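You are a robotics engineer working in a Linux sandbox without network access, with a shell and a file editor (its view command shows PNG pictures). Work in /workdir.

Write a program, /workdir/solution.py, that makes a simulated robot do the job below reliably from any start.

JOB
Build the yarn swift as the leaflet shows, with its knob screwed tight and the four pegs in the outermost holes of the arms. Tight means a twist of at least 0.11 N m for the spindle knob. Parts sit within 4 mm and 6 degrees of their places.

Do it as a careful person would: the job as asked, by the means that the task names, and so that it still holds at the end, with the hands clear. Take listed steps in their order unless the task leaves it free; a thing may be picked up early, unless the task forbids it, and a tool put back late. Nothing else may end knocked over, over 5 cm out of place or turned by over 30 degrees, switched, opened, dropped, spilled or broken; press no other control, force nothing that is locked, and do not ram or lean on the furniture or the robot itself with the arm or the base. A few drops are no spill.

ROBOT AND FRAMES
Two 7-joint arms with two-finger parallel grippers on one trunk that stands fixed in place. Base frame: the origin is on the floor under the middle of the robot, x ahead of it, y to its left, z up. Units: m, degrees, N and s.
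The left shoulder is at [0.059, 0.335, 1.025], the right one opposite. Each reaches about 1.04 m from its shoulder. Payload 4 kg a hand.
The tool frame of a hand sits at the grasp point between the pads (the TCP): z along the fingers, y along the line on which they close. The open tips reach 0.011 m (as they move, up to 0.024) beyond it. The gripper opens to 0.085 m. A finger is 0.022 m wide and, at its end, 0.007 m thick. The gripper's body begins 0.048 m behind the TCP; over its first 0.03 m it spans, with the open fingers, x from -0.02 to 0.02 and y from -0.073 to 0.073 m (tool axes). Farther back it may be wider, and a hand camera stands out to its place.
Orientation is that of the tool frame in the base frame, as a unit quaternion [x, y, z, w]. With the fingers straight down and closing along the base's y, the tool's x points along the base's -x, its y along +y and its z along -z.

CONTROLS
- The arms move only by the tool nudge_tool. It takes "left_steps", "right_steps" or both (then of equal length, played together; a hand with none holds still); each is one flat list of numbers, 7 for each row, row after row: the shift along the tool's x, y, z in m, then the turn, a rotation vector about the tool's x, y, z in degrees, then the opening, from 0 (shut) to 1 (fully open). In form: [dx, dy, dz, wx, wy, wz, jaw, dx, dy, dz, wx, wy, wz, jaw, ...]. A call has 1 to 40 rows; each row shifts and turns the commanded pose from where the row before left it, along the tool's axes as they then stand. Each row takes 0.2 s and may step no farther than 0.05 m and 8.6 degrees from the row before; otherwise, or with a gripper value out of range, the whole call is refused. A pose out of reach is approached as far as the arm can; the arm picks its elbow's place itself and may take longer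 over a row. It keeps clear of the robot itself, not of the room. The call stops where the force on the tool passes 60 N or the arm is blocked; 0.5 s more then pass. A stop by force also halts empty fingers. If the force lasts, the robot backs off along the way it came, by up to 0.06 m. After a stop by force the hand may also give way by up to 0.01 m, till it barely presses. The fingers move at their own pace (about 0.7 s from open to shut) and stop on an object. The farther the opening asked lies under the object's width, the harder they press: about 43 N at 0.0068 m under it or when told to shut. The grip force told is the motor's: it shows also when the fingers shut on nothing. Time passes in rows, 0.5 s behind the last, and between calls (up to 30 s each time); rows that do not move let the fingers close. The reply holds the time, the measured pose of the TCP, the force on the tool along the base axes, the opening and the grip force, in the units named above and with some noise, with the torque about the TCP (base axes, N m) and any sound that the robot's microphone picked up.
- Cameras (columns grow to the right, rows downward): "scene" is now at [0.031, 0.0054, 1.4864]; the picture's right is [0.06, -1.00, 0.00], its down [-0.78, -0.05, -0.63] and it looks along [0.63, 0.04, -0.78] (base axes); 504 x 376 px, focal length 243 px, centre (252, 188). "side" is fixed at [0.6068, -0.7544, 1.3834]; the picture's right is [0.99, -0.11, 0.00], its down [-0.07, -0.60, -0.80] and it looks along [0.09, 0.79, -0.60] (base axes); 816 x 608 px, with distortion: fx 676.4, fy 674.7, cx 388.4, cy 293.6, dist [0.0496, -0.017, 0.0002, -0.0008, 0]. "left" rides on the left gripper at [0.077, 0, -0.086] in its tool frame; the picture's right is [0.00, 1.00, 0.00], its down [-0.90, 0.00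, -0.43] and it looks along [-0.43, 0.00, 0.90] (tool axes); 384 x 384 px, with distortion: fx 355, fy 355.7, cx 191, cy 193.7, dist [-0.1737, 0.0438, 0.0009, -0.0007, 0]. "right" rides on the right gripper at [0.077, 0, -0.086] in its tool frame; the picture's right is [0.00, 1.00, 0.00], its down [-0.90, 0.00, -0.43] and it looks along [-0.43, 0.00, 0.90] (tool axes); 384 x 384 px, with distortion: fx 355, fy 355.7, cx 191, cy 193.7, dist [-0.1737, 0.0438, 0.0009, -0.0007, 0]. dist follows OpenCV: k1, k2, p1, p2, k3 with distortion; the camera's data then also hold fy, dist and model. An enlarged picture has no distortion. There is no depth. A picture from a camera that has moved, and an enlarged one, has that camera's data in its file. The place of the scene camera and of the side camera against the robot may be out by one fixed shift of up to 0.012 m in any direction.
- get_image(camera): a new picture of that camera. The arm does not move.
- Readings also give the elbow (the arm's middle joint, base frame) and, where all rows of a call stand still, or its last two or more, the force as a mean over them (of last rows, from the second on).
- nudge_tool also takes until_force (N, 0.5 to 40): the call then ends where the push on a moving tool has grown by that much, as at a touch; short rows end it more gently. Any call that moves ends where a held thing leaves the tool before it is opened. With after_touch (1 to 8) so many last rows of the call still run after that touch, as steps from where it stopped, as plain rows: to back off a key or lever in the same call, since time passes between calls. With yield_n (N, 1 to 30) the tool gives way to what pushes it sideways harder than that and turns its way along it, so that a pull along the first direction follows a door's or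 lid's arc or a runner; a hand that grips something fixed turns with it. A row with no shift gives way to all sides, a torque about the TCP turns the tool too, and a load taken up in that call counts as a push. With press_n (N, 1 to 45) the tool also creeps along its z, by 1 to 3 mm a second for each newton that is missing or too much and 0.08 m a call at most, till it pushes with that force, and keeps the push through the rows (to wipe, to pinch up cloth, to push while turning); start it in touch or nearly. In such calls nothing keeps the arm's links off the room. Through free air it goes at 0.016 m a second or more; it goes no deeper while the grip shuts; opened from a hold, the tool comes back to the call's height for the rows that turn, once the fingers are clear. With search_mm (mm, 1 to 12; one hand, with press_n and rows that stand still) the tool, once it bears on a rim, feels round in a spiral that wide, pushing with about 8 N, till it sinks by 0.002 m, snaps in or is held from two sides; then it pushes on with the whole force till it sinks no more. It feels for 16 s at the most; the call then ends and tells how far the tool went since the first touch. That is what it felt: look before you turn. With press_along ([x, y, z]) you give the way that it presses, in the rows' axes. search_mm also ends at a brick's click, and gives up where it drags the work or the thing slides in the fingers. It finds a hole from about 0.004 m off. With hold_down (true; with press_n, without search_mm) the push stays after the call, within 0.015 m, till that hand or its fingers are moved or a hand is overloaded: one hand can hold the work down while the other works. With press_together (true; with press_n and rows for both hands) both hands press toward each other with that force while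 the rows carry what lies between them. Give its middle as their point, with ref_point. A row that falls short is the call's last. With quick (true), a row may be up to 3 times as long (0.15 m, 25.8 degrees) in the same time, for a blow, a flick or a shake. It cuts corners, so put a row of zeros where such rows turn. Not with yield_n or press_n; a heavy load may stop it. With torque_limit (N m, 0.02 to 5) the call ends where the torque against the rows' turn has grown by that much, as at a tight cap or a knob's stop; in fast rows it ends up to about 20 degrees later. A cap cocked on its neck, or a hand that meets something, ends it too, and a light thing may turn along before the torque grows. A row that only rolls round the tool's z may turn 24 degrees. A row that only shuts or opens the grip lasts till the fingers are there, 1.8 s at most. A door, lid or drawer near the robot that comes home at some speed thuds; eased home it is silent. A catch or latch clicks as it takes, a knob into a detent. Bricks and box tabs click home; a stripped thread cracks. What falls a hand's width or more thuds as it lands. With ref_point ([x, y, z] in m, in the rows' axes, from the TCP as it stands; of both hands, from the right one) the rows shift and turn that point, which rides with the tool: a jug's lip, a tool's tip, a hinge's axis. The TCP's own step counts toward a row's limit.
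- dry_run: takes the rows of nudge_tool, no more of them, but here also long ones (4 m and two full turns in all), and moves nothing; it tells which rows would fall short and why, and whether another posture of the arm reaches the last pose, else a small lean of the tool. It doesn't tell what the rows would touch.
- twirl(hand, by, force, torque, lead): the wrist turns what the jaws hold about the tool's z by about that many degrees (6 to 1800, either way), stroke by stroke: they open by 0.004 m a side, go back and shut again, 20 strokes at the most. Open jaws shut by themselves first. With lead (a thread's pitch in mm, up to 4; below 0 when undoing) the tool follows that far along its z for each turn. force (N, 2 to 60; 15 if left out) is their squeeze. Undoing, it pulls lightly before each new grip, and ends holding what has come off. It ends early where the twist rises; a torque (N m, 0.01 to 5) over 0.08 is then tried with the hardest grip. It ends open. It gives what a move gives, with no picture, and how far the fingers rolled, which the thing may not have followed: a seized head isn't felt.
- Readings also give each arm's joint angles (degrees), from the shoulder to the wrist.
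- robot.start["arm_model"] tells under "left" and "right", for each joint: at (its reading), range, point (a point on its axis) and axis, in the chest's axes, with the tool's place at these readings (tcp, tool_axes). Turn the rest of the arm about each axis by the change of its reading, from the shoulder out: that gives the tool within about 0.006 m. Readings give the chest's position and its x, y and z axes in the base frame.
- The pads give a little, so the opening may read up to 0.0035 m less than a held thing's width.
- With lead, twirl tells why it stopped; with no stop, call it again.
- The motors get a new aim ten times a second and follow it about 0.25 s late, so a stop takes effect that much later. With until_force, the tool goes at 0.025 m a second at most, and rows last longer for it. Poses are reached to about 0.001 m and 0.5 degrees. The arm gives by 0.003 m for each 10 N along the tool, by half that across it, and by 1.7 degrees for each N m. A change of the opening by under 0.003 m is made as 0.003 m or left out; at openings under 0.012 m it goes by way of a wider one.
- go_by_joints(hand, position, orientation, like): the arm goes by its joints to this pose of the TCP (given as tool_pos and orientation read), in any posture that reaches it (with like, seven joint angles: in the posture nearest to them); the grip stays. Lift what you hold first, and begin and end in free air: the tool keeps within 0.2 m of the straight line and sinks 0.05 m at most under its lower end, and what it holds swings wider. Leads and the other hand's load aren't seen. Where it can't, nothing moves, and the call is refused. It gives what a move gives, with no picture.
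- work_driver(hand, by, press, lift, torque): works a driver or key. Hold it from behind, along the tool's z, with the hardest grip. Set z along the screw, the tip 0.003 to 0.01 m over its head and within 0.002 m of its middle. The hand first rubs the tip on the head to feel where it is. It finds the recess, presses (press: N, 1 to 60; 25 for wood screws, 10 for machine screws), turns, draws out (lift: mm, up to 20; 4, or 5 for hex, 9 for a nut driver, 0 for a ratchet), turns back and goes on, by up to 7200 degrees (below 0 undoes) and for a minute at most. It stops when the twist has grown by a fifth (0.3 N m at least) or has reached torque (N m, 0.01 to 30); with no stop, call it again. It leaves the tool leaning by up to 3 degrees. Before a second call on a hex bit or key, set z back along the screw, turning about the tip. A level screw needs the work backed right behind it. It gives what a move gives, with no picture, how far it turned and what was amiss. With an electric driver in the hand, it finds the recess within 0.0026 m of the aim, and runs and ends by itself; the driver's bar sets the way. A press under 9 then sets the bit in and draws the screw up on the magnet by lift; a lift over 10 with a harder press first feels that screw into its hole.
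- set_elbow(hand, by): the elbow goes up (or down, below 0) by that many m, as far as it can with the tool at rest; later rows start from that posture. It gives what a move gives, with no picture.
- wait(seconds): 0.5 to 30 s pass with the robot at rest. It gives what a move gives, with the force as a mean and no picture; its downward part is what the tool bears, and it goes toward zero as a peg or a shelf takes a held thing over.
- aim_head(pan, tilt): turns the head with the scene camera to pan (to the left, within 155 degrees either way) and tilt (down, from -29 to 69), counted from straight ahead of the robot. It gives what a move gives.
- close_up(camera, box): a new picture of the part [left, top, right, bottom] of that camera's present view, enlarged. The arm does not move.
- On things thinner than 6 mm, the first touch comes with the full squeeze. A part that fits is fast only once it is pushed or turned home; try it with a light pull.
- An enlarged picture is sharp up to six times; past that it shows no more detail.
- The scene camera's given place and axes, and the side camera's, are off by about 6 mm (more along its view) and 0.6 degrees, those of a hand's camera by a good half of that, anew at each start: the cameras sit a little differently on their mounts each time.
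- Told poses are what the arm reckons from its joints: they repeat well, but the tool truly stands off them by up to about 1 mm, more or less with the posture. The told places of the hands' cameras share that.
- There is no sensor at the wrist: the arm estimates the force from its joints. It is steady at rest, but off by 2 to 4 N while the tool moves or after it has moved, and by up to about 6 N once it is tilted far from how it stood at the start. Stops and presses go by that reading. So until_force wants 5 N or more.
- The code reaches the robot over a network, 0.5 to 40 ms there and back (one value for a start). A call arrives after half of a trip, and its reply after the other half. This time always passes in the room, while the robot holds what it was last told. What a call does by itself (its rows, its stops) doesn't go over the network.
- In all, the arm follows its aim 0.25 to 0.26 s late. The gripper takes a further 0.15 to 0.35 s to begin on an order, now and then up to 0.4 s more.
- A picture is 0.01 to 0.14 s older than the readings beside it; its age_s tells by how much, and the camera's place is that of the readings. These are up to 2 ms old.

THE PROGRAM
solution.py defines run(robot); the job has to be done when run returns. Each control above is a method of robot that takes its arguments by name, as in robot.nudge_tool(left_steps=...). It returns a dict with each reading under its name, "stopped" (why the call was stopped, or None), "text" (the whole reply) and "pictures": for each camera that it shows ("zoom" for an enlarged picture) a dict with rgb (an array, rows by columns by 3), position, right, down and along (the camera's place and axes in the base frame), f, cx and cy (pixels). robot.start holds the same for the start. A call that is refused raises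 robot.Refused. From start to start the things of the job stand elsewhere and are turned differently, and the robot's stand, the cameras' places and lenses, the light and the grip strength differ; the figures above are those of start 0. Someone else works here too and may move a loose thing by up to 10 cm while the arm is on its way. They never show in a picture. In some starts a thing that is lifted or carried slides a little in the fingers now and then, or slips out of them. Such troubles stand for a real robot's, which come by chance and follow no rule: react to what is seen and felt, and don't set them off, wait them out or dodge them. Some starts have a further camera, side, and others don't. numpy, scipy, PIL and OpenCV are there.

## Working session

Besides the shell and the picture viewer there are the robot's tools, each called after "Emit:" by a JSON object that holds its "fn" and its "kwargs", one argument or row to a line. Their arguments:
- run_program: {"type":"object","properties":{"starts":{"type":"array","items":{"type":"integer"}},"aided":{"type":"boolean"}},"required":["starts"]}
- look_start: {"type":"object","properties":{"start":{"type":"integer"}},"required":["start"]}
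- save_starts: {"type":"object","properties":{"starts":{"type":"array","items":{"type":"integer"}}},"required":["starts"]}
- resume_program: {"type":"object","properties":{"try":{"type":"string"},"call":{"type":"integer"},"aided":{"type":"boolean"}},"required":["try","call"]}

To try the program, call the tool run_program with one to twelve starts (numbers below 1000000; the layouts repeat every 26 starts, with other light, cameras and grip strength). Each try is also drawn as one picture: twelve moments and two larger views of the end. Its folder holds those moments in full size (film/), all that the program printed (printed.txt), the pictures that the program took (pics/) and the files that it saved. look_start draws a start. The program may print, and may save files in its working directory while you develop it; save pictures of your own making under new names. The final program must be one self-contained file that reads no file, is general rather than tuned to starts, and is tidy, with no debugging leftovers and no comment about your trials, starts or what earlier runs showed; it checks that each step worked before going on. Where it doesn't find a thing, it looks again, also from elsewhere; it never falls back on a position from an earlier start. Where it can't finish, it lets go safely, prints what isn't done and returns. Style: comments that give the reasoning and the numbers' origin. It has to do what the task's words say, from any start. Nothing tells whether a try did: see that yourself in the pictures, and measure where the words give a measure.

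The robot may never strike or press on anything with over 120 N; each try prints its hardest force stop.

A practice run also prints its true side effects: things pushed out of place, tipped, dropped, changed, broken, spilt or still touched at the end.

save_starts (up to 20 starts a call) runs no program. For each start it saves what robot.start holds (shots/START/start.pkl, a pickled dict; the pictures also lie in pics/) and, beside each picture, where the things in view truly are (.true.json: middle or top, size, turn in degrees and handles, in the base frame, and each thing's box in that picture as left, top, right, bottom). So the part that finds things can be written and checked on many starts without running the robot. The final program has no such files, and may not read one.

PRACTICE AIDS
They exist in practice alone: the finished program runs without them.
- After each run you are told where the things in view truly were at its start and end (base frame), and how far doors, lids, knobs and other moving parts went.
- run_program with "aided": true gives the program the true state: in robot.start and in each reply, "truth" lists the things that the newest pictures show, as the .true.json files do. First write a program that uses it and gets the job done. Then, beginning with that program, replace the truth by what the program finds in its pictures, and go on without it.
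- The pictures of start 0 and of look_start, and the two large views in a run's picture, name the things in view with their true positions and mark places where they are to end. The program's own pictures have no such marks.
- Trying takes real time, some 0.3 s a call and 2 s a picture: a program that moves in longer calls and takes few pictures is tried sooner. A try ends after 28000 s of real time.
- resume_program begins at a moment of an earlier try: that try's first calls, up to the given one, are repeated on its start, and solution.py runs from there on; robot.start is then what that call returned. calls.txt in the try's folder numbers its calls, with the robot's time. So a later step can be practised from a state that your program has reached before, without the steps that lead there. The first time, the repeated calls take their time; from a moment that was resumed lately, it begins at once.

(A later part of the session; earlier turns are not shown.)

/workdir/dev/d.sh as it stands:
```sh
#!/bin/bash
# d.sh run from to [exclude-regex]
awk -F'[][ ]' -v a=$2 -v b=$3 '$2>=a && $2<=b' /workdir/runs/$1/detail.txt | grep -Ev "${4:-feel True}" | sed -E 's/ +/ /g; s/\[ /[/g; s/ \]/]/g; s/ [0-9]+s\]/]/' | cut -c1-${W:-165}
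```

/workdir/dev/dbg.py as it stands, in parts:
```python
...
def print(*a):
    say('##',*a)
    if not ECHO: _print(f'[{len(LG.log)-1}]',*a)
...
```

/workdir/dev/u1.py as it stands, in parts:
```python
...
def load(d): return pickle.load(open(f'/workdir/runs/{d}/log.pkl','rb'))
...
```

Emit:
{"fn": "run_program", "kwargs": {
  "starts": [3,4,7,10,12,16,17,19,20,22,23,24],
  "aided": true
}}

```text
start 3: the program ran to its end; ended at 1299 s after 866 calls; force stops 0; side effects: none; picture: runs/033_start3/film.png
truly, at the start (base frame, m): spindle foot middle [0.704, 0.076, 0.789], turned -174.0 degrees; cross foot middle [0.697, 0.218, 0.758], turned -3.0 degrees; spindle spacer middle [0.544, -0.336, 0.755], turned -43.0 degrees; nylon washer middle [0.735, -0.335, 0.757], turned -90.0 degrees; nylon washer middle [0.795, -0.335, 0.757], turned -90.0 degrees; swift arm middle [0.701, 0.285, 0.755], turned -3.0 degrees; swift arm middle [0.705, 0.351, 0.755], turned -3.0 degrees; yarn peg middle [0.615, -0.255, 0.792], turned -90.0 degrees; yarn peg middle [0.672, -0.255, 0.792], turned -90.0 degrees; yarn peg middle [0.729, -0.255, 0.792], turned -90.0 degrees; yarn peg middle [0.786, -0.255, 0.792], turned -90.0 degrees; spindle knob middle [0.534, -0.259, 0.751], turned 159.0 degrees; arm board middle [0.701, 0.285, 0.743], turned -93.0 degrees; peg board middle [0.7, -0.295, 0.751], turned -90.0 degrees
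truly, at the end (base frame, m): spindle foot middle [0.635, -0.029, 0.789], turned -89.0 degrees; cross foot middle [0.635, -0.029, 0.752], turned 0.0 degrees; spindle spacer middle [0.635, -0.03, 0.779], turned -44.0 degrees; nylon washer middle [0.635, -0.03, 0.797], turned -104.0 degrees; nylon washer middle [0.635, -0.029, 0.821], turned 75.0 degrees; swift arm middle [0.636, -0.03, 0.809], turned 135.0 degrees; swift arm middle [0.636, -0.029, 0.809], turned -134.0 degrees; yarn peg middle [0.527, 0.081, 0.848], turned 75.0 degrees; yarn peg middle [0.744, 0.083, 0.847], turned 31.0 degrees; yarn peg middle [0.746, -0.14, 0.848], turned -48.0 degrees; yarn peg middle [0.529, -0.141, 0.849], turned -133.0 degrees; spindle knob middle [0.635, -0.029, 0.836], turned 161.0 degrees; peg board middle [0.7, -0.295, 0.751], turned -90.0 degrees; arm board middle [0.701, 0.285, 0.743], turned -93.0 degrees
[865] The swift is built.
calls 867 clock 1299.2 cpu 48

start 4: the program ran to its end; ended at 1251 s after 820 calls; force stops 0; side effects: none; picture: runs/033_start4/film.png
truly, at the start (base frame, m): spindle foot middle [0.691, -0.011, 0.789], turned 120.0 degrees; cross foot middle [0.695, 0.236, 0.758], turned 1.0 degrees; spindle spacer middle [0.66, -0.32, 0.761], turned 98.0 degrees; nylon washer middle [0.735, -0.335, 0.757], turned -90.0 degrees; nylon washer middle [0.795, -0.335, 0.757], turned -90.0 degrees; swift arm middle [0.694, 0.304, 0.755], turned 1.0 degrees; swift arm middle [0.692, 0.37, 0.755], turned 1.0 degrees; yarn peg middle [0.615, -0.255, 0.792], turned -90.0 degrees; yarn peg middle [0.672, -0.255, 0.792], turned -90.0 degrees; yarn peg middle [0.729, -0.255, 0.792], turned -90.0 degrees; yarn peg middle [0.786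, -0.255, 0.792], turned -90.0 degrees; spindle knob middle [0.539, -0.286, 0.751], turned 77.0 degrees; peg board middle [0.7, -0.295, 0.751], turned -90.0 degrees
truly, at the end (base frame, m): spindle foot middle [0.635, -0.03, 0.789], turned 89.0 degrees; cross foot middle [0.635, -0.029, 0.752], turned -1.0 degrees; spindle spacer middle [0.634, -0.03, 0.779], turned 52.0 degrees; nylon washer middle [0.634, -0.03, 0.797], turned -98.0 degrees; nylon washer middle [0.635, -0.03, 0.821], turned 77.0 degrees; swift arm middle [0.634, -0.029, 0.809], turned 135.0 degrees; swift arm middle [0.634, -0.029, 0.809], turned -137.0 degrees; yarn peg middle [0.526, 0.082, 0.848], turned 14.0 degrees; yarn peg middle [0.748, 0.077, 0.847], turned 45.0 degrees; yarn peg middle [0.743, -0.139, 0.848], turned -45.0 degrees; yarn peg middle [0.521, -0.135, 0.849], turned -176.0 degrees; spindle knob middle [0.635, -0.03, 0.836], turned 77.0 degrees; arm board middle [0.694, 0.303, 0.743], turned -89.0 degrees; peg board middle [0.7, -0.295, 0.751], turned -90.0 degrees
[819] The swift is built.
calls 821 clock 1251.2 cpu 45

start 7: the program ran to its end; ended at 1252 s after 816 calls; force stops 0; side effects: none; picture: runs/033_start7/film.png
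truly, at the start (base frame, m): spindle foot middle [0.729, -0.096, 0.789], turned -88.0 degrees; cross foot middle [0.692, 0.185, 0.758], turned 1.0 degrees; spindle spacer middle [0.583, -0.37, 0.761], turned -23.0 degrees; nylon washer middle [0.735, -0.385, 0.757], turned -90.0 degrees; nylon washer middle [0.795, -0.385, 0.757], turned -90.0 degrees; swift arm middle [0.691, 0.253, 0.755], turned 1.0 degrees; swift arm middle [0.69, 0.319, 0.755], turned 1.0 degrees; yarn peg middle [0.615, -0.305, 0.792], turned -90.0 degrees; yarn peg middle [0.672, -0.305, 0.792], turned -90.0 degrees; yarn peg middle [0.729, -0.305, 0.792], turned -90.0 degrees; yarn peg middle [0.786, -0.305, 0.792], turned -90.0 degrees; spindle knob middle [0.672, -0.385, 0.757], turned 0.0 degrees; peg board middle [0.7, -0.345, 0.751], turned -90.0 degrees
truly, at the end (base frame, m): spindle foot middle [0.635, -0.031, 0.789], turned -91.0 degrees; cross foot middle [0.635, -0.031, 0.752], turned -2.0 degrees; spindle spacer middle [0.635, -0.031, 0.779], turned -23.0 degrees; nylon washer middle [0.635, -0.031, 0.797], turned -83.0 degrees; nylon washer middle [0.635, -0.031, 0.821], turned 74.0 degrees; swift arm middle [0.635, -0.03, 0.809], turned 132.0 degrees; swift arm middle [0.635, -0.03, 0.809], turned -136.0 degrees; yarn peg middle [0.532, 0.085, 0.848], turned 60.0 degrees; yarn peg middle [0.748, 0.077, 0.847], turned 46.0 degrees; yarn peg middle [0.74, -0.146, 0.848], turned -47.0 degrees; yarn peg middle [0.523, -0.137, 0.849], turned -133.0 degrees; spindle knob middle [0.635, -0.031, 0.836], turned -15.0 degrees; peg board middle [0.7, -0.345, 0.751], turned -90.0 degrees; arm board middle [0.691, 0.253, 0.743], turned -89.0 degrees
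[815] The swift is built.
calls 817 clock 1251.8 cpu 46

start 10: the program ran to its end; ended at 1331 s after 877 calls; force stops 0; side effects: none; picture: runs/033_start10/film.png
truly, at the start (base frame, m): spindle foot middle [0.679, 0.067, 0.789], turned 0.0 degrees; cross foot middle [0.664, 0.211, 0.758], turned -12.0 degrees; spindle spacer middle [0.54, -0.274, 0.758], turned -89.0 degrees; nylon washer middle [0.715, -0.343, 0.757], turned -90.0 degrees; nylon washer middle [0.775, -0.343, 0.757], turned -90.0 degrees; swift arm middle [0.692, 0.286, 0.755], turned -6.0 degrees; swift arm middle [0.699, 0.352, 0.755], turned -6.0 degrees; yarn peg middle [0.595, -0.262, 0.792], turned -90.0 degrees; yarn peg middle [0.652, -0.263, 0.792], turned -90.0 degrees; yarn peg middle [0.709, -0.263, 0.792], turned -90.0 degrees; yarn peg middle [0.766, -0.263, 0.792], turned -90.0 degrees; spindle knob middle [0.656, -0.321, 0.757], turned -87.0 degrees; peg board middle [0.68, -0.303, 0.751], turned -90.0 degrees; arm board middle [0.692, 0.286, 0.743], turned -96.0 degrees
truly, at the end (base frame, m): spindle foot middle [0.632, -0.03, 0.789], turned 90.0 degrees; cross foot middle [0.633, -0.03, 0.752], turned 0.0 degrees; spindle spacer middle [0.633, -0.03, 0.779], turned -87.0 degrees; nylon washer middle [0.633, -0.03, 0.797], turned -87.0 degrees; nylon washer middle [0.633, -0.03, 0.821], turned 71.0 degrees; swift arm middle [0.633, -0.03, 0.809], turned 134.0 degrees; swift arm middle [0.633, -0.03, 0.809], turned -135.0 degrees; yarn peg middle [0.526, 0.082, 0.848], turned 33.0 degrees; yarn peg middle [0.742, 0.08, 0.849], turned 76.0 degrees; yarn peg middle [0.74, -0.142, 0.848], turned -48.0 degrees; yarn peg middle [0.524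, -0.14, 0.847], turned -134.0 degrees; spindle knob middle [0.632, -0.03, 0.836], turned -147.0 degrees; peg board middle [0.68, -0.303, 0.751], turned -90.0 degrees; arm board middle [0.692, 0.286, 0.743], turned -96.0 degrees
[572] peg: it is not on its seat
[876] The swift is built.
calls 878 clock 1331.0 cpu 50

start 12: the program ran to its end; ended at 1279 s after 844 calls; force stops 0; side effects: none; picture: runs/033_start12/film.png
truly, at the start (base frame, m): spindle foot middle [0.705, -0.149, 0.789], turned -137.0 degrees; cross foot middle [0.706, 0.182, 0.758], turned 2.0 degrees; spindle spacer middle [0.61, -0.385, 0.761], turned -90.0 degrees; nylon washer middle [0.735, -0.385, 0.757], turned -90.0 degrees; nylon washer middle [0.795, -0.385, 0.757], turned -90.0 degrees; swift arm middle [0.704, 0.25, 0.755], turned 2.0 degrees; swift arm middle [0.701, 0.315, 0.755], turned 2.0 degrees; yarn peg middle [0.615, -0.305, 0.792], turned -90.0 degrees; yarn peg middle [0.672, -0.305, 0.792], turned -90.0 degrees; yarn peg middle [0.729, -0.305, 0.792], turned -90.0 degrees; yarn peg middle [0.786, -0.305, 0.792], turned -90.0 degrees; spindle knob middle [0.535, -0.323, 0.751], turned -56.0 degrees; arm board middle [0.704, 0.25, 0.743], turned -88.0 degrees
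truly, at the end (base frame, m): spindle foot middle [0.634, -0.029, 0.789], turned -90.0 degrees; cross foot middle [0.635, -0.029, 0.752], turned 0.0 degrees; spindle spacer middle [0.634, -0.03, 0.779], turned -89.0 degrees; nylon washer middle [0.634, -0.03, 0.797], turned -89.0 degrees; nylon washer middle [0.635, -0.03, 0.821], turned 75.0 degrees; swift arm middle [0.634, -0.028, 0.809], turned 134.0 degrees; swift arm middle [0.634, -0.028, 0.809], turned -135.0 degrees; yarn peg middle [0.526, 0.084, 0.848], turned 60.0 degrees; yarn peg middle [0.744, 0.082, 0.847], turned 46.0 degrees; yarn peg middle [0.742, -0.139, 0.848], turned -47.0 degrees; yarn peg middle [0.526, -0.138, 0.849], turned -133.0 degrees; spindle knob middle [0.634, -0.029, 0.836], turned -55.0 degrees; peg board middle [0.7, -0.345, 0.751], turned -90.0 degrees; arm board middle [0.704, 0.25, 0.743], turned -88.0 degrees
[843] The swift is built.
calls 845 clock 1278.7 cpu 47

start 16: the program ran to its end; ended at 1413 s after 940 calls; force stops 0; side effects: none; picture: runs/033_start16/film.png
truly, at the start (base frame, m): spindle foot middle [0.686, -0.066, 0.789], turned -117.0 degrees; cross foot middle [0.698, 0.229, 0.758], turned 0.0 degrees; spindle spacer middle [0.539, -0.265, 0.755], turned 80.0 degrees; nylon washer middle [0.735, -0.335, 0.757], turned -90.0 degrees; nylon washer middle [0.795, -0.335, 0.757], turned -90.0 degrees; swift arm middle [0.698, 0.297, 0.755], turned 0.0 degrees; swift arm middle [0.697, 0.363, 0.755], turned 0.0 degrees; yarn peg middle [0.615, -0.255, 0.792], turned -90.0 degrees; yarn peg middle [0.672, -0.255, 0.792], turned -90.0 degrees; yarn peg middle [0.729, -0.255, 0.792], turned -90.0 degrees; yarn peg middle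 [0.786, -0.255, 0.792], turned -90.0 degrees; spindle knob middle [0.544, -0.331, 0.751], turned 8.0 degrees; peg board middle [0.7, -0.295, 0.751], turned -90.0 degrees
truly, at the end (base frame, m): spindle foot middle [0.633, -0.03, 0.789], turned -90.0 degrees; cross foot middle [0.633, -0.03, 0.752], turned 0.0 degrees; spindle spacer middle [0.633, -0.03, 0.779], turned 83.0 degrees; nylon washer middle [0.633, -0.03, 0.797], turned -97.0 degrees; nylon washer middle [0.633, -0.03, 0.821], turned 76.0 degrees; swift arm middle [0.633, -0.029, 0.809], turned 136.0 degrees; swift arm middle [0.633, -0.029, 0.809], turned -132.0 degrees; yarn peg middle [0.521, 0.079, 0.848], turned 16.0 degrees; yarn peg middle [0.738, 0.086, 0.847], turned 48.0 degrees; yarn peg middle [0.745, -0.136, 0.848], turned -45.0 degrees; yarn peg middle [0.529, -0.144, 0.849], turned -132.0 degrees; spindle knob middle [0.633, -0.03, 0.836], turned 8.0 degrees; arm board middle [0.698, 0.297, 0.743], turned -90.0 degrees; peg board middle [0.7, -0.295, 0.751], turned -90.0 degrees
[150] spacer: it is no longer where it was
[476] knob: the fingers had no room to grip it
[939] The swift is built.
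calls 941 clock 1413.2 cpu 56

start 17: the program ran to its end; ended at 1697 s after 1218 calls; force stops 0; side effects: none; picture: runs/033_start17/film.png
truly, at the start (base frame, m): spindle foot middle [0.689, -0.127, 0.789], turned 50.0 degrees; cross foot middle [0.693, 0.184, 0.758], turned -4.0 degrees; spindle spacer middle [0.563, -0.305, 0.758], turned 29.0 degrees; nylon washer middle [0.735, -0.385, 0.757], turned -90.0 degrees; nylon washer middle [0.795, -0.385, 0.757], turned -90.0 degrees; swift arm middle [0.698, 0.252, 0.755], turned -4.0 degrees; swift arm middle [0.703, 0.317, 0.755], turned -4.0 degrees; yarn peg middle [0.615, -0.305, 0.792], turned -90.0 degrees; yarn peg middle [0.672, -0.305, 0.792], turned -90.0 degrees; yarn peg middle [0.729, -0.305, 0.792], turned -90.0 degrees; yarn peg middle [0.786, -0.305, 0.792], turned -90.0 degrees; spindle knob middle [0.672, -0.385, 0.757], turned 0.0 degrees; peg board middle [0.7, -0.345, 0.751], turned -90.0 degrees; arm board middle [0.698, 0.252, 0.743], turned -94.0 degrees
truly, at the end (base frame, m): spindle foot middle [0.613, -0.03, 0.789], turned 91.0 degrees; cross foot middle [0.613, -0.03, 0.752], turned 1.0 degrees; spindle spacer middle [0.613, -0.03, 0.779], turned 19.0 degrees; nylon washer middle [0.613, -0.03, 0.797], turned -101.0 degrees; nylon washer middle [0.613, -0.03, 0.821], turned -104.0 degrees; swift arm middle [0.613, -0.031, 0.809], turned -45.0 degrees; swift arm middle [0.613, -0.031, 0.809], turned 46.0 degrees; yarn peg middle [0.723, -0.141, 0.848], turned 135.0 degrees; yarn peg middle [0.506, -0.144, 0.847], turned -75.0 degrees; yarn peg middle [0.72, 0.081, 0.849], turned -47.0 degrees; yarn peg middle [0.503, 0.079, 0.848], turned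 92.0 degrees; spindle knob middle [0.613, -0.03, 0.836], turned -13.0 degrees; peg board middle [0.7, -0.345, 0.751], turned -90.0 degrees; arm board middle [0.698, 0.252, 0.743], turned -94.0 degrees
[96] cross foot: it is no longer where it was
[548] peg: the right hand fell short of its aim
[549] peg: the right hand fell short of its aim
[550] peg: the right hand fell short of its aim
[551] peg: the right hand fell short of its aim
[552] peg: the right hand fell short of its aim
[553] peg: the right hand fell short of its aim
[554] peg: the right hand fell short of its aim
[555] peg: the right hand fell short of its aim
[556] peg: the right hand fell short of its aim
[557] peg: the right hand fell short of its aim
[650] peg: the right hand fell short of its aim
[651] peg: the right hand fell short of its aim
[652] peg: the right hand fell short of its aim
[653] peg: the right hand fell short of its aim
[654] peg: the right hand fell short of its aim
[655] peg: the right hand fell short of its aim
[656] peg: the right hand fell short of its aim
[657] peg: the right hand fell short of its aim
[658] peg: the right hand fell short of its aim
[659] peg: the right hand fell short of its aim
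[660] peg: the right hand fell short of its aim
[727] sound thud
[727] peg: it slipped out of the fingers
[769] peg: the fingers had no room to grip it
[915] peg: the fingers had no room to grip it
[997] peg: the fingers had no room to grip it
[1041] peg: the fingers had no room to grip it
[1126] peg: the right hand fell short of its aim
[1127] peg: the right hand fell short of its aim
[1128] peg: the right hand fell short of its aim
[1129] peg: the right hand fell short of its aim
[1130] peg: the right hand fell short of its aim
[1131] peg: the right hand fell short of its aim
[1217] The swift is built.
calls 1219 clock 1696.8 cpu 72

start 19: the program ran to its end; ended at 1322 s after 859 calls; force stops 0; side effects: none; picture: runs/033_start19/film.png
truly, at the start (base frame, m): spindle foot middle [0.68, 0.033, 0.789], turned -44.0 degrees; cross foot middle [0.693, 0.28, 0.758], turned 2.0 degrees; spindle spacer middle [0.535, -0.216, 0.755], turned 161.0 degrees; nylon washer middle [0.735, -0.285, 0.757], turned -90.0 degrees; nylon washer middle [0.795, -0.285, 0.757], turned -90.0 degrees; swift arm middle [0.66, 0.344, 0.755], turned 5.0 degrees; swift arm middle [0.688, 0.414, 0.755], turned 2.0 degrees; yarn peg middle [0.615, -0.205, 0.792], turned -90.0 degrees; yarn peg middle [0.672, -0.205, 0.792], turned -90.0 degrees; yarn peg middle [0.729, -0.205, 0.792], turned -90.0 degrees; yarn peg middle [0.786, -0.205, 0.792], turned -90.0 degrees; spindle knob middle [0.672, -0.285, 0.757], turned 0.0 degrees; arm board middle [0.69, 0.348, 0.743], turned -88.0 degrees
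truly, at the end (base frame, m): spindle foot middle [0.645, -0.01, 0.789], turned -89.0 degrees; cross foot middle [0.645, -0.01, 0.752], turned 1.0 degrees; spindle spacer middle [0.645, -0.01, 0.779], turned 166.0 degrees; nylon washer middle [0.645, -0.01, 0.797], turned -74.0 degrees; nylon washer middle [0.645, -0.01, 0.821], turned 76.0 degrees; swift arm middle [0.644, -0.009, 0.809], turned 135.0 degrees; swift arm middle [0.644, -0.009, 0.809], turned -134.0 degrees; yarn peg middle [0.535, 0.102, 0.848], turned 75.0 degrees; yarn peg middle [0.752, 0.103, 0.847], turned 47.0 degrees; yarn peg middle [0.754, -0.118, 0.848], turned -47.0 degrees; yarn peg middle [0.537, -0.121, 0.849], turned -133.0 degrees; spindle knob middle [0.645, -0.01, 0.836], turned -15.0 degrees; arm board middle [0.69, 0.348, 0.743], turned -88.0 degrees; peg board middle [0.7, -0.245, 0.751], turned -90.0 degrees
[858] The swift is built.
calls 860 clock 1321.8 cpu 46

start 20: the program ran to its end; ended at 1433 s after 957 calls; force stops 0; side effects: none; picture: runs/033_start20/film.png
truly, at the start (base frame, m): spindle foot middle [0.706, -0.007, 0.789], turned 98.0 degrees; cross foot middle [0.705, 0.182, 0.758], turned 0.0 degrees; spindle spacer middle [0.609, -0.356, 0.761], turned -107.0 degrees; nylon washer middle [0.735, -0.385, 0.757], turned -90.0 degrees; nylon washer middle [0.795, -0.385, 0.757], turned -90.0 degrees; swift arm middle [0.705, 0.25, 0.755], turned 0.0 degrees; swift arm middle [0.705, 0.316, 0.755], turned 0.0 degrees; yarn peg middle [0.615, -0.305, 0.792], turned -90.0 degrees; yarn peg middle [0.672, -0.305, 0.792], turned -90.0 degrees; yarn peg middle [0.729, -0.305, 0.792], turned -90.0 degrees; yarn peg middle [0.786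, -0.305, 0.792], turned -90.0 degrees; spindle knob middle [0.552, -0.285, 0.751], turned 10.0 degrees; arm board middle [0.705, 0.25, 0.743], turned -90.0 degrees
truly, at the end (base frame, m): spindle foot middle [0.634, -0.029, 0.789], turned 89.0 degrees; cross foot middle [0.634, -0.029, 0.752], turned -1.0 degrees; spindle spacer middle [0.634, -0.029, 0.779], turned -148.0 degrees; nylon washer middle [0.634, -0.029, 0.797], turned -88.0 degrees; nylon washer middle [0.635, -0.03, 0.821], turned 67.0 degrees; swift arm middle [0.635, -0.029, 0.809], turned 132.0 degrees; swift arm middle [0.635, -0.029, 0.809], turned -136.0 degrees; yarn peg middle [0.531, 0.086, 0.848], turned 58.0 degrees; yarn peg middle [0.748, 0.078, 0.847], turned -51.0 degrees; yarn peg middle [0.739, -0.144, 0.848], turned -47.0 degrees; yarn peg middle [0.523, -0.136, 0.849], turned -133.0 degrees; spindle knob middle [0.634, -0.029, 0.836], turned 11.0 degrees; peg board middle [0.7, -0.345, 0.751], turned -90.0 degrees; arm board middle [0.705, 0.25, 0.743], turned -90.0 degrees
truly, parts that move: gift box front wall turns from 90 (shut) to 0 (open) degrees: -0 at the start, -0 to -0 on the way, -0 at the end
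[110] cross foot: it is no longer where it was
[596] sound thud
[596] peg: it slipped out of the fingers
[956] The swift is built.
calls 958 clock 1432.9 cpu 54

start 22: the program ran to its end; ended at 1286 s after 824 calls; force stops 0; side effects: none; picture: runs/033_start22/film.png
truly, at the start (base frame, m): spindle foot middle [0.683, -0.05, 0.789], turned -93.0 degrees; cross foot middle [0.702, 0.233, 0.758], turned 1.0 degrees; spindle spacer middle [0.61, -0.335, 0.761], turned -90.0 degrees; nylon washer middle [0.735, -0.335, 0.757], turned -90.0 degrees; nylon washer middle [0.795, -0.335, 0.757], turned -90.0 degrees; swift arm middle [0.701, 0.301, 0.755], turned 1.0 degrees; swift arm middle [0.7, 0.367, 0.755], turned 1.0 degrees; yarn peg middle [0.615, -0.255, 0.792], turned -90.0 degrees; yarn peg middle [0.672, -0.255, 0.792], turned -90.0 degrees; yarn peg middle [0.729, -0.255, 0.792], turned -90.0 degrees; yarn peg middle [0.786, -0.255, 0.792], turned -90.0 degrees; spindle knob middle [0.533, -0.266, 0.751], turned 88.0 degrees; arm board middle [0.701, 0.301, 0.743], turned -89.0 degrees
truly, at the end (base frame, m): spindle foot middle [0.635, -0.029, 0.789], turned -90.0 degrees; cross foot middle [0.635, -0.029, 0.752], turned -1.0 degrees; spindle spacer middle [0.634, -0.03, 0.779], turned -86.0 degrees; nylon washer middle [0.634, -0.03, 0.797], turned -86.0 degrees; nylon washer middle [0.635, -0.029, 0.821], turned 75.0 degrees; swift arm middle [0.635, -0.029, 0.809], turned 134.0 degrees; swift arm middle [0.635, -0.029, 0.809], turned -135.0 degrees; yarn peg middle [0.527, 0.083, 0.848], turned 54.0 degrees; yarn peg middle [0.744, 0.082, 0.847], turned 45.0 degrees; yarn peg middle [0.742, -0.14, 0.848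], turned -47.0 degrees; yarn peg middle [0.527, -0.139, 0.849], turned -134.0 degrees; spindle knob middle [0.635, -0.029, 0.836], turned 90.0 degrees; arm board middle [0.701, 0.301, 0.743], turned -89.0 degrees; peg board middle [0.7, -0.295, 0.751], turned -90.0 degrees
[823] The swift is built.
calls 825 clock 1286.2 cpu 46

start 23: the program ran to its end; ended at 1672 s after 1176 calls; force stops 0; side effects: none; picture: runs/033_start23/film.png
truly, at the start (base frame, m): spindle foot middle [0.708, 0.074, 0.789], turned 20.0 degrees; cross foot middle [0.673, 0.211, 0.758], turned -5.0 degrees; spindle spacer middle [0.543, -0.309, 0.755], turned -6.0 degrees; nylon washer middle [0.735, -0.335, 0.757], turned -90.0 degrees; nylon washer middle [0.795, -0.335, 0.757], turned -90.0 degrees; swift arm middle [0.705, 0.297, 0.755], turned 4.0 degrees; swift arm middle [0.701, 0.363, 0.755], turned 4.0 degrees; yarn peg middle [0.615, -0.255, 0.792], turned -90.0 degrees; yarn peg middle [0.672, -0.255, 0.792], turned -90.0 degrees; yarn peg middle [0.729, -0.255, 0.792], turned -90.0 degrees; yarn peg middle [0.786, -0.255, 0.792], turned -90.0 degrees; spindle knob middle [0.686, -0.314, 0.757], turned 59.0 degrees; arm board middle [0.705, 0.297, 0.743], turned -86.0 degrees
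truly, at the end (base frame, m): spindle foot middle [0.635, -0.032, 0.789], turned 88.0 degrees; cross foot middle [0.635, -0.032, 0.752], turned 0.0 degrees; spindle spacer middle [0.635, -0.032, 0.779], turned 1.0 degrees; nylon washer middle [0.635, -0.032, 0.797], turned -119.0 degrees; nylon washer middle [0.635, -0.032, 0.821], turned 0.0 degrees; swift arm middle [0.635, -0.033, 0.809], turned 45.0 degrees; swift arm middle [0.635, -0.033, 0.809], turned 133.0 degrees; yarn peg middle [0.742, -0.145, 0.847], turned 42.0 degrees; yarn peg middle [0.529, 0.08, 0.849], turned -90.0 degrees; yarn peg middle [0.746, 0.077, 0.848], turned 68.0 degrees; yarn peg middle [0.524, -0.142, 0.848], turned -133.0 degrees; spindle knob middle [0.635, -0.032, 0.836], turned 12.0 degrees; peg board middle [0.7, -0.295, 0.751], turned -90.0 degrees; arm board middle [0.705, 0.297, 0.743], turned -86.0 degrees
[500] peg: it is not on its seat
[771] peg: it does not go into its hole
[825] sound thud
[825] peg: it slipped out of the fingers
[1175] The swift is built.
calls 1177 clock 1671.6 cpu 62

start 24: the program ran to its end; ended at 1226 s after 795 calls; force stops 0; side effects: none; picture: runs/033_start24/film.png
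truly, at the start (base frame, m): spindle foot middle [0.689, 0.062, 0.789], turned 65.0 degrees; cross foot middle [0.699, 0.283, 0.758], turned 6.0 degrees; spindle spacer middle [0.61, -0.249, 0.761], turned 111.0 degrees; nylon washer middle [0.735, -0.285, 0.757], turned -90.0 degrees; nylon washer middle [0.795, -0.285, 0.757], turned -90.0 degrees; swift arm middle [0.691, 0.342, 0.755], turned -178.0 degrees; swift arm middle [0.685, 0.416, 0.755], turned 6.0 degrees; yarn peg middle [0.615, -0.205, 0.792], turned -90.0 degrees; yarn peg middle [0.672, -0.205, 0.792], turned -90.0 degrees; yarn peg middle [0.729, -0.205, 0.792], turned -90.0 degrees; yarn peg middle [0.786, -0.205, 0.792], turned -90.0 degrees; spindle knob middle [0.53, -0.194, 0.751], turned 99.0 degrees; peg board middle [0.7, -0.245, 0.751], turned -90.0 degrees; arm board middle [0.692, 0.35, 0.743], turned -84.0 degrees
truly, at the end (base frame, m): spindle foot middle [0.635, -0.007, 0.789], turned 90.0 degrees; cross foot middle [0.635, -0.007, 0.752], turned -1.0 degrees; spindle spacer middle [0.635, -0.007, 0.779], turned 53.0 degrees; nylon washer middle [0.635, -0.007, 0.797], turned -97.0 degrees; nylon washer middle [0.635, -0.007, 0.821], turned 75.0 degrees; swift arm middle [0.635, -0.006, 0.809], turned -44.0 degrees; swift arm middle [0.635, -0.006, 0.809], turned -132.0 degrees; yarn peg middle [0.523, 0.102, 0.848], turned 15.0 degrees; yarn peg middle [0.739, 0.109, 0.847], turned 64.0 degrees; yarn peg middle [0.747, -0.113, 0.848], turned -45.0 degrees; yarn peg middle [0.531, -0.121, 0.849], turned -131.0 degrees; spindle knob middle [0.635, -0.007, 0.836], turned 70.0 degrees; arm board middle [0.692, 0.35, 0.743], turned -84.0 degrees; peg board middle [0.699,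 -0.245, 0.751], turned -90.0 degrees
[794] The swift is built.
calls 796 clock 1226.0 cpu 44
```

```bash
cd /workdir; python3 dev/show.py 033_start17 -l 540:560 | cut -c1-150; python3 - <<'E'
import pickle,re
log=pickle.load(open('/workdir/runs/033_start17/log.pkl','rb'))
for c in (547,548,549,557,558,650,1126):
    n,kw,r=log[c]; print(c,n,r.get('right_joint angles'),r.get('right_orientation'),[l for l in r['text'].split('\n') if 'reach' in l or 'short' in l])
E
```

```text
540 nudge_tool right 847.4 [0.7372, -0.1472, 0.9018] 0.0159 [-0.3, -0.9, 1.3] {'right_steps': 6, 'until_force': 6}  []
541 close_up right 0.0 None None None {'box': [16, 129, 233, 346]}  []
542 nudge_tool right 849.0 [0.7371, -0.1472, 0.8987] 0.0159 [0.0, -1.1, 1.6] {'right_steps': 5, 'until_force': 6}  []
543 close_up right 0.0 None None None {'box': [14, 128, 234, 348]}  []
544 nudge_tool right 850.5 [0.7373, -0.1469, 0.8927] 0.0159 [-0.4, -1.3, 2.2] {'right_steps': 5, 'until_force': 6}  []
545 close_up right 0.0 None None None {'box': [9, 126, 235, 352]}  []
546 nudge_tool right 851.7 [0.7373, -0.1468, 0.8928] 0.0316 [-0.5, -1.3, 2.2] {'right_steps': 1}  []
547 nudge_tool right 853.2 [0.7367, -0.1469, 0.9429] 0.0316 [0.4, -0.4, 1.2] {'right_steps': 5}  []
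548 nudge_tool right 853.9 [0.7366, -0.1478, 0.9552] 0.0316 [-0.1, -0.6, 1.1] {'right_steps': 13}  []
549 nudge_tool right 854.6 [0.7362, -0.1487, 0.962] 0.0316 [1.0, -0.8, 1.0] {'right_steps': 5}  []
550 nudge_tool right 855.3 [0.7364, -0.1499, 0.9703] 0.0316 [0.4, -0.8, 0.8] {'right_steps': 4}  []
551 nudge_tool right 856.1 [0.7377, -0.152, 0.9788] 0.0316 [0.9, -1.0, 1.3] {'right_steps': 4}  []
552 nudge_tool right 856.8 [0.7377, -0.1538, 0.9861] 0.0316 [0.8, -0.6, 1.4] {'right_steps': 4}  []
553 nudge_tool right 857.5 [0.7374, -0.1543, 0.9927] 0.0316 [1.3, -0.1, 0.9] {'right_steps': 4}  []
554 nudge_tool right 858.2 [0.7377, -0.1561, 1.0008] 0.0316 [-0.3, -0.8, 1.5] {'right_steps': 4}  []
555 nudge_tool right 858.9 [0.7374, -0.1577, 1.0071] 0.0316 [-0.6, -0.9, 0.9] {'right_steps': 3}  []
556 nudge_tool right 859.6 [0.7374, -0.1584, 1.0122] 0.0316 [-0.1, -0.8, 1.2] {'right_steps': 3}  []
557 nudge_tool right 860.4 [0.7374, -0.1598, 1.019] 0.0316 [0.2, -0.2, 0.7] {'right_steps': 3}  []
558 nudge_tool right 861.1 [0.7365, -0.1612, 1.0246] 0.0316 [0.2, -0.6, 1.2] {'right_steps': 3}  []
559 go_by_joints right 861.9 [0.737, -0.16, 1.0296] 0.0316 [-0.1, -0.4, 0.5] {'position': [0.737, -0.16, 1.03]}  []
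560 nudge_tool right 865.0 [0.5996, -0.0293, 1.0305] 0.0316 [0.3, 0.4, 1.3] {'right_steps': 12}  []
547 nudge_tool [-18.1, 81.5, -110.3, 66.9, -87.8, -84.1, 175.3] [0.896, 0.374, 0.222, -0.094] []
548 nudge_tool [-18.0, 80.0, -110.0, 66.1, -89.0, -84.4, 175.3] [0.897, 0.371, 0.223, -0.092] ['right hand out of reach, approached as far as the arm can: row 1 (row 1: joint 7 at its end (1 is at the shoulder); short by 0.01 m and 0.0 degrees)']
549 nudge_tool [-18.0, 79.3, -110.1, 65.5, -89.5, -84.8, 175.5] [0.897, 0.371, 0.222, -0.093] ['right hand out of reach, approached as far as the arm can: row 1 (row 1: joint 7 at its end (1 is at the shoulder); short by 0.018 m and 0.0 degrees)']
557 nudge_tool [-16.6, 75.5, -114.9, 60.0, -89.3, -90.4, 175.0] [0.907, 0.343, 0.224, -0.095] ['right hand out of reach, approached as far as the arm can: row 1 (row 1: joint 7 at its end (1 is at the shoulder); short by 0.012 m and 0.0 degrees)']
558 nudge_tool [-16.6, 74.9, -115.0, 59.5, -89.7, -90.8, 175.2] [0.907, 0.343, 0.225, -0.095] ['right hand out of reach, approached as far as the arm can: row 1 (row 1: joint 7 at its end (1 is at the shoulder); short by 0.005 m and 0.0 degrees)']
650 nudge_tool [-17.9, 79.0, -108.2, 65.5, -90.1, -83.4, 175.2] [0.898, 0.369, 0.223, -0.088] ['right hand out of reach, approached as far as the arm can: row 1 (row 1: joint 7 at its end (1 is at the shoulder); short by 0.009 m and 0.0 degrees)']
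1126 nudge_tool [8.9, 72.6, -7.2, 1.9, -21.3, 99.1, -87.7] [0.782, -0.572, -0.143, -0.2] ['right hand out of reach, approached as far as the arm can: row 6 (row 6: joint 4 at its end (1 is at the shoulder); short by 0.003 m and 7.0 degrees)']
```

```bash
cd /workdir; W=170 dev/d.sh 033_start23 480 830 "feel True|  hold|  plan|dry:" | sed -E 's/rocked //' | awk '/mm q/{printf "%s/%s ",$2,$5; next}{print ""; printf "%s  ",$0}' | head -60
```

```text
[483] target arm [634.3 -27.3 809.4] tilt 0.1 q 0.96 yaw 135.5 | err [0.3 -1.3 0.4] tilt 0 yaw -44.0  
[486] lined: true peg - hole [-0.5 -1.33 5.] tilt 0 | mouth err [-0.63 -2.25 0.61]  0.1/0.98 0.2/0.98 0.3/0.95 0.3/0.98 
[500] inspect peg [736.9 -133.8 855.] tilt 1.0 q 0.00 | err [52.9 53.2 98.] tilt 92  
[500] == confirm peg False  
[500] ## peg: it is not on its seat  
[503] stock peg728,-258 peg671,-257 peg785,-257 peg676,-211(0.64)  
[506] swift spindle foot [634.2 -32.5 752.] tilt 0.0 q 1.00 yaw 88.4 | err [-0.8 -1.5 -0.] tilt 0 yaw 88.0 arm [634.2 -32.5 809.] tilt 0.0 q 1.00 yaw 112.1 | err [-0.8 -0  
[515] inspect peg [700.2 -178.2 853.9] tilt 1.0 q 0.00 | err [28.2 76.8 53.9] tilt 0  
[515] == confirm peg False  
[524] stock peg728,-257 peg671,-257 peg784,-257 peg676,-211(0.26)  
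[546] target arm [635.2 -33. 809.1] tilt 0.1 q 0.91 yaw 111.9 | err [0.2 -1. 0.1] tilt 180 yaw -68.0  
[549] lined: true peg - hole [-0.06 0.71 3.] tilt 0 | mouth err [0.12 -1.03 -0.21]  -0.0/0.99 0.0/0.97 0.0/0.99 0.1/0.97 
[563] inspect peg [693.2 -176.9 854.9] tilt 0.5 q 0.91 | err [-0.8 -1.9 0.9] tilt 0  
[563] == confirm peg True  
[563] >>>> step 12 peg resume at 561  
[578] turned arms 95.0  
[583] swift spindle foot [634.8 -32.9 752.] tilt 0.0 q 1.00 yaw 88.4 | err [-0.2 -1.9 -0.] tilt 0 yaw 88.0 arm [634.8 -32.9 809.] tilt 0.0 q 1.00 yaw -153.8 | err [-1.2 -  
[604] turned arms 17.3  
[610] swift spindle foot [634.4 -33.1 752.] tilt 0.0 q 1.00 yaw 88.4 | err [-0.6 -2.1 -0.] tilt 0 yaw 88.0 arm [634.4 -33.1 809.] tilt 0.0 q 1.00 yaw -136.8 | err [-1.6 -  
[618] stock peg728,-256 peg785,-257 peg685,-181/90  
[641] stop: stopped in row 7 (right hand): the force on the tool changed by as muc  
[641] feel False [-0.4 -0.2 2.4] F [0.0, 0.3, 2.6]  
[643] put down peg [544.6 -344.7 749.7] tilt 90.0 q 1.00 | err [-0.4 -7.7 -33.3] tilt 93  
[667] target arm [635.7 -31.7 809.6] tilt 0.5 q 0.76 yaw -46.5 | err [-0.3 0.3 0.6] tilt 0 yaw -47.0  
[670] lined: true peg - hole [-0.71 4.36 2.] tilt 2 | mouth err [0.68 1.12 -0.75]  0.4/0.82 -4.5/0.86 
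[678] lined: true peg - hole [-0.71 2.36 3.] tilt 3 | mouth err [0.18 1.12 -0.75]  0.3/0.81 -4.8/0.85 
[686] lined: true peg - hole [1.29 2.36 2.] tilt 3 | mouth err [1.68 -0.38 -0.75]  0.6/0.83 -4.6/0.84 
[694] lined: true peg - hole [-0.67 1.5 3.] tilt 2 | mouth err [-0.28 -0.24 -0.75]  0.5/0.82 -4.8/0.84 
[702] lined: true peg - hole [1.33 0.5 2.] tilt 3 | mouth err [1.22 -1.74 -0.75]  0.5/0.82 -4.6/0.81 
[710] lined: true peg - hole [0.29 0.36 2.] tilt 2 | mouth err [0.18 -1.38 -0.75]  0.4/0.84 -4.6/0.82 
[718] lined: true peg - hole [-0.71 4.36 2.] tilt 3 | mouth err [0.18 1.62 -0.75]  0.6/0.85 -5.4/0.83 
[726] lined: true peg - hole [1.33 -1.5 3.] tilt 2 | mouth err [1.22 -3.24 -0.75]  0.7/0.83 -4.8/0.83 
[734] lined: true peg - hole [0.33 1.5 2.] tilt 2 | mouth err [1.22 -0.24 -0.75]  0.5/0.85 -5.2/0.81 
[742] lined: true peg - hole [-0.71 2.36 2.] tilt 2 | mouth err [-1.32 0.12 -0.75]  0.3/0.85 -4.4/0.81 
[750] lined: true peg - hole [1.29 -0.64 3.] tilt 3 | mouth err [1.68 -2.88 -0.75]  0.4/0.84 -2.7/0.83 
[758] lined: true peg - hole [-0.67 3.5 2.] tilt 2 | mouth err [-0.28 1.26 -0.75]  0.5/0.82 -4.4/0.82 
[766] lined: true peg - hole [2.33 0.5 3.] tilt 3 | mouth err [2.72 -1.74 -0.75]  0.4/0.82 -4.5/0.79 
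[771] ## peg: it does not go into its hole  
[778] put down peg [695.2 -400.1 747.7] tilt 90.0 q 1.00 | err [-8.8 -0.1 -37.3] tilt 87  
[784] stock peg728,-257 peg696,-402/90 peg785,-256  
[789] swift spindle foot [634.7 -32.7 752.] tilt 0.0 q 1.00 yaw 88.4 | err [-0.3 -1.7 -0.] tilt 0 yaw 88.0 arm [634.7 -32.7 809.] tilt 0.0 q 1.00 yaw -136.9 | err [-0.3 -  
[798] inspect peg [744.7 -147.2 855.] tilt 1.5 q 0.00 | err [15.7 107.8 55.] tilt 0  
[798] == confirm peg False  
[807] stock peg728,-256 peg785,-256 peg695,-401/90  
[825] stop: stopped in row 25 (right hand): the held thing left the tool; the comm  
[825] SOUND thud  
[825] ## peg: it slipped out of the fingers  
```

```bash
cd /workdir; python3 dev/show.py 033_start23 -l 484:500 | cut -c1-130; python3 dev/show.py 033_start23 487 489 491 493 497 500 664 667 670 671 673 713; W=200 dev/d.sh 033_start23 644 712 "  plan|dry:|rocked" | head -40
```

```text
484 nudge_tool right 824.2 [0.7403, -0.141, 0.9097] 0.0157 [0.6, 1.0, 0.1] {'right_steps': 4}  []
485 nudge_tool right 825.3 [0.7401, -0.141, 0.9097] 0.0157 [0.6, 1.0, 0.1] {'right_steps': 3}  []
486 close_up right 0.0 None None None {'box': [163, 195, 227, 259]}  []
487 close_up right 0.0 None None None {'box': [23, 118, 238, 333]}  []
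488 nudge_tool right 827.1 [0.7399, -0.1408, 0.9029] 0.0157 [1.9, 0.6, 0.6] {'right_steps': 6, 'until_force': 6}  []
489 close_up right 0.0 None None None {'box': [18, 116, 240, 338]}  []
490 nudge_tool right 828.5 [0.7401, -0.1407, 0.8988] 0.0157 [1.2, 1.6, 0.2] {'right_steps': 4, 'until_force': 6}  []
491 close_up right 0.0 None None None {'box': [14, 115, 241, 342]}  []
492 nudge_tool right 830.0 [0.7404, -0.1408, 0.8937] 0.0157 [1.8, 1.0, 0.7] {'right_steps': 5, 'until_force': 6}  []
493 close_up right 0.0 None None None {'box': [10, 115, 242, 347]}  []
494 nudge_tool right 831.2 [0.7404, -0.1407, 0.8938] 0.032 [1.8, 1.0, 0.8] {'right_steps': 1}  []
495 nudge_tool right 832.8 [0.7397, -0.1411, 0.9443] 0.032 [0.7, 1.3, 0.6] {'right_steps': 5}  []
496 nudge_tool right 835.9 [0.7131, -0.1131, 0.969] 0.032 [0.8, 0.3, 0.6] {'right_steps': 13}  []
497 close_up right 0.0 None None None {'box': [195, 156, 271, 232]}  []
498 nudge_tool right 838.0 [0.7124, -0.1631, 0.9695] 0.032 [1.0, 1.5, 2.0] {'right_steps': 8}  []
499 close_up right 0.0 None None None {'box': [111, 154, 186, 229]}  []
500 close_up right 0.0 None None None {'box': [0, 0, 384, 384]}  []
[654] feel True [0.2 0.1 -0.2] F [2.2, 1.0, -1.0]
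[658] hold peg [545.2 -345.9 790.2] tilt 89.6 q 0.93 | err [0.2 -9.9 -5.8] tilt 90 in hand [0.49 -0.09 29.99]
[664] hold peg [718.9 -181.1 889.2] tilt 2.1 q 0.61 | err [-0.1 -3.1 1.2] tilt 0 in hand [0.03 0. 29.84]
[667] hold peg [763.3 -180.8 888.7] tilt 2.2 q 0.70 | err [0.3 -2.8 1.7] tilt 0 in hand [-0. -0.17 29.85]
[667] target arm [635.7 -31.7 809.6] tilt 0.5 q 0.76 yaw -46.5 | err [-0.3 0.3 0.6] tilt 0 yaw -47.0
[670] lined: true peg - hole [-0.71 4.36 2.] tilt 2 | mouth err [0.68 1.12 -0.75]
[672] feel True [-0.4 0. 0.1] F [0.0, 0.6, 0.2]
[675] hold peg [741.7 -142.6 885.] tilt 0.9 q 0.81 | err [0.7 -1.6 1.] tilt 2 in hand [0.78 -0.04 32.77]
[678] lined: true peg - hole [-0.71 2.36 3.] tilt 3 | mouth err [0.18 1.12 -0.75]
[680] feel True [-0.1 -0.2 -0.2] F [0.4, 2.4, -0.1]
[683] hold peg [741. -143.9 887.4] tilt 0.3 q 0.87 | err [0. -1.9 0.4] tilt 3 in hand [0.69 -0.04 32.83]
[686] lined: true peg - hole [1.29 2.36 2.] tilt 3 | mouth err [1.68 -0.38 -0.75]
[688] feel True [0.2 0.3 0.2] F [0.2, 1.8, -0.2]
[691] hold peg [741.7 -145.2 887.3] tilt 0.3 q 0.89 | err [0.7 -2.2 1.3] tilt 3 in hand [0.8 -0.04 32.75]
[694] lined: true peg - hole [-0.67 1.5 3.] tilt 2 | mouth err [-0.28 -0.24 -0.75]
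[696] feel True [0.4 -0.1 0.2] F [0.5, 0.6, 0.4]
[699] hold peg [741.7 -142.9 887.4] tilt 0.3 q 0.86 | err [0.7 -1.9 0.4] tilt 2 in hand [0.75 -0.03 32.8]
[702] lined: true peg - hole [1.33 0.5 2.] tilt 3 | mouth err [1.22 -1.74 -0.75]
[704] feel True [0. 0. 0.2] F [-0.5, 1.8, -0.4]
[707] hold peg [743.5 -144.9 886.9] tilt 0.4 q 0.88 | err [0.5 -1.9 0.9] tilt 3 in hand [0.83 -0.03 32.72]
[710] lined: true peg - hole [0.29 0.36 2.] tilt 2 | mouth err [0.18 -1.38 -0.75]
[712] feel True [0.1 0.1 0.4] F [0.4, 1.3, 1.5]
```

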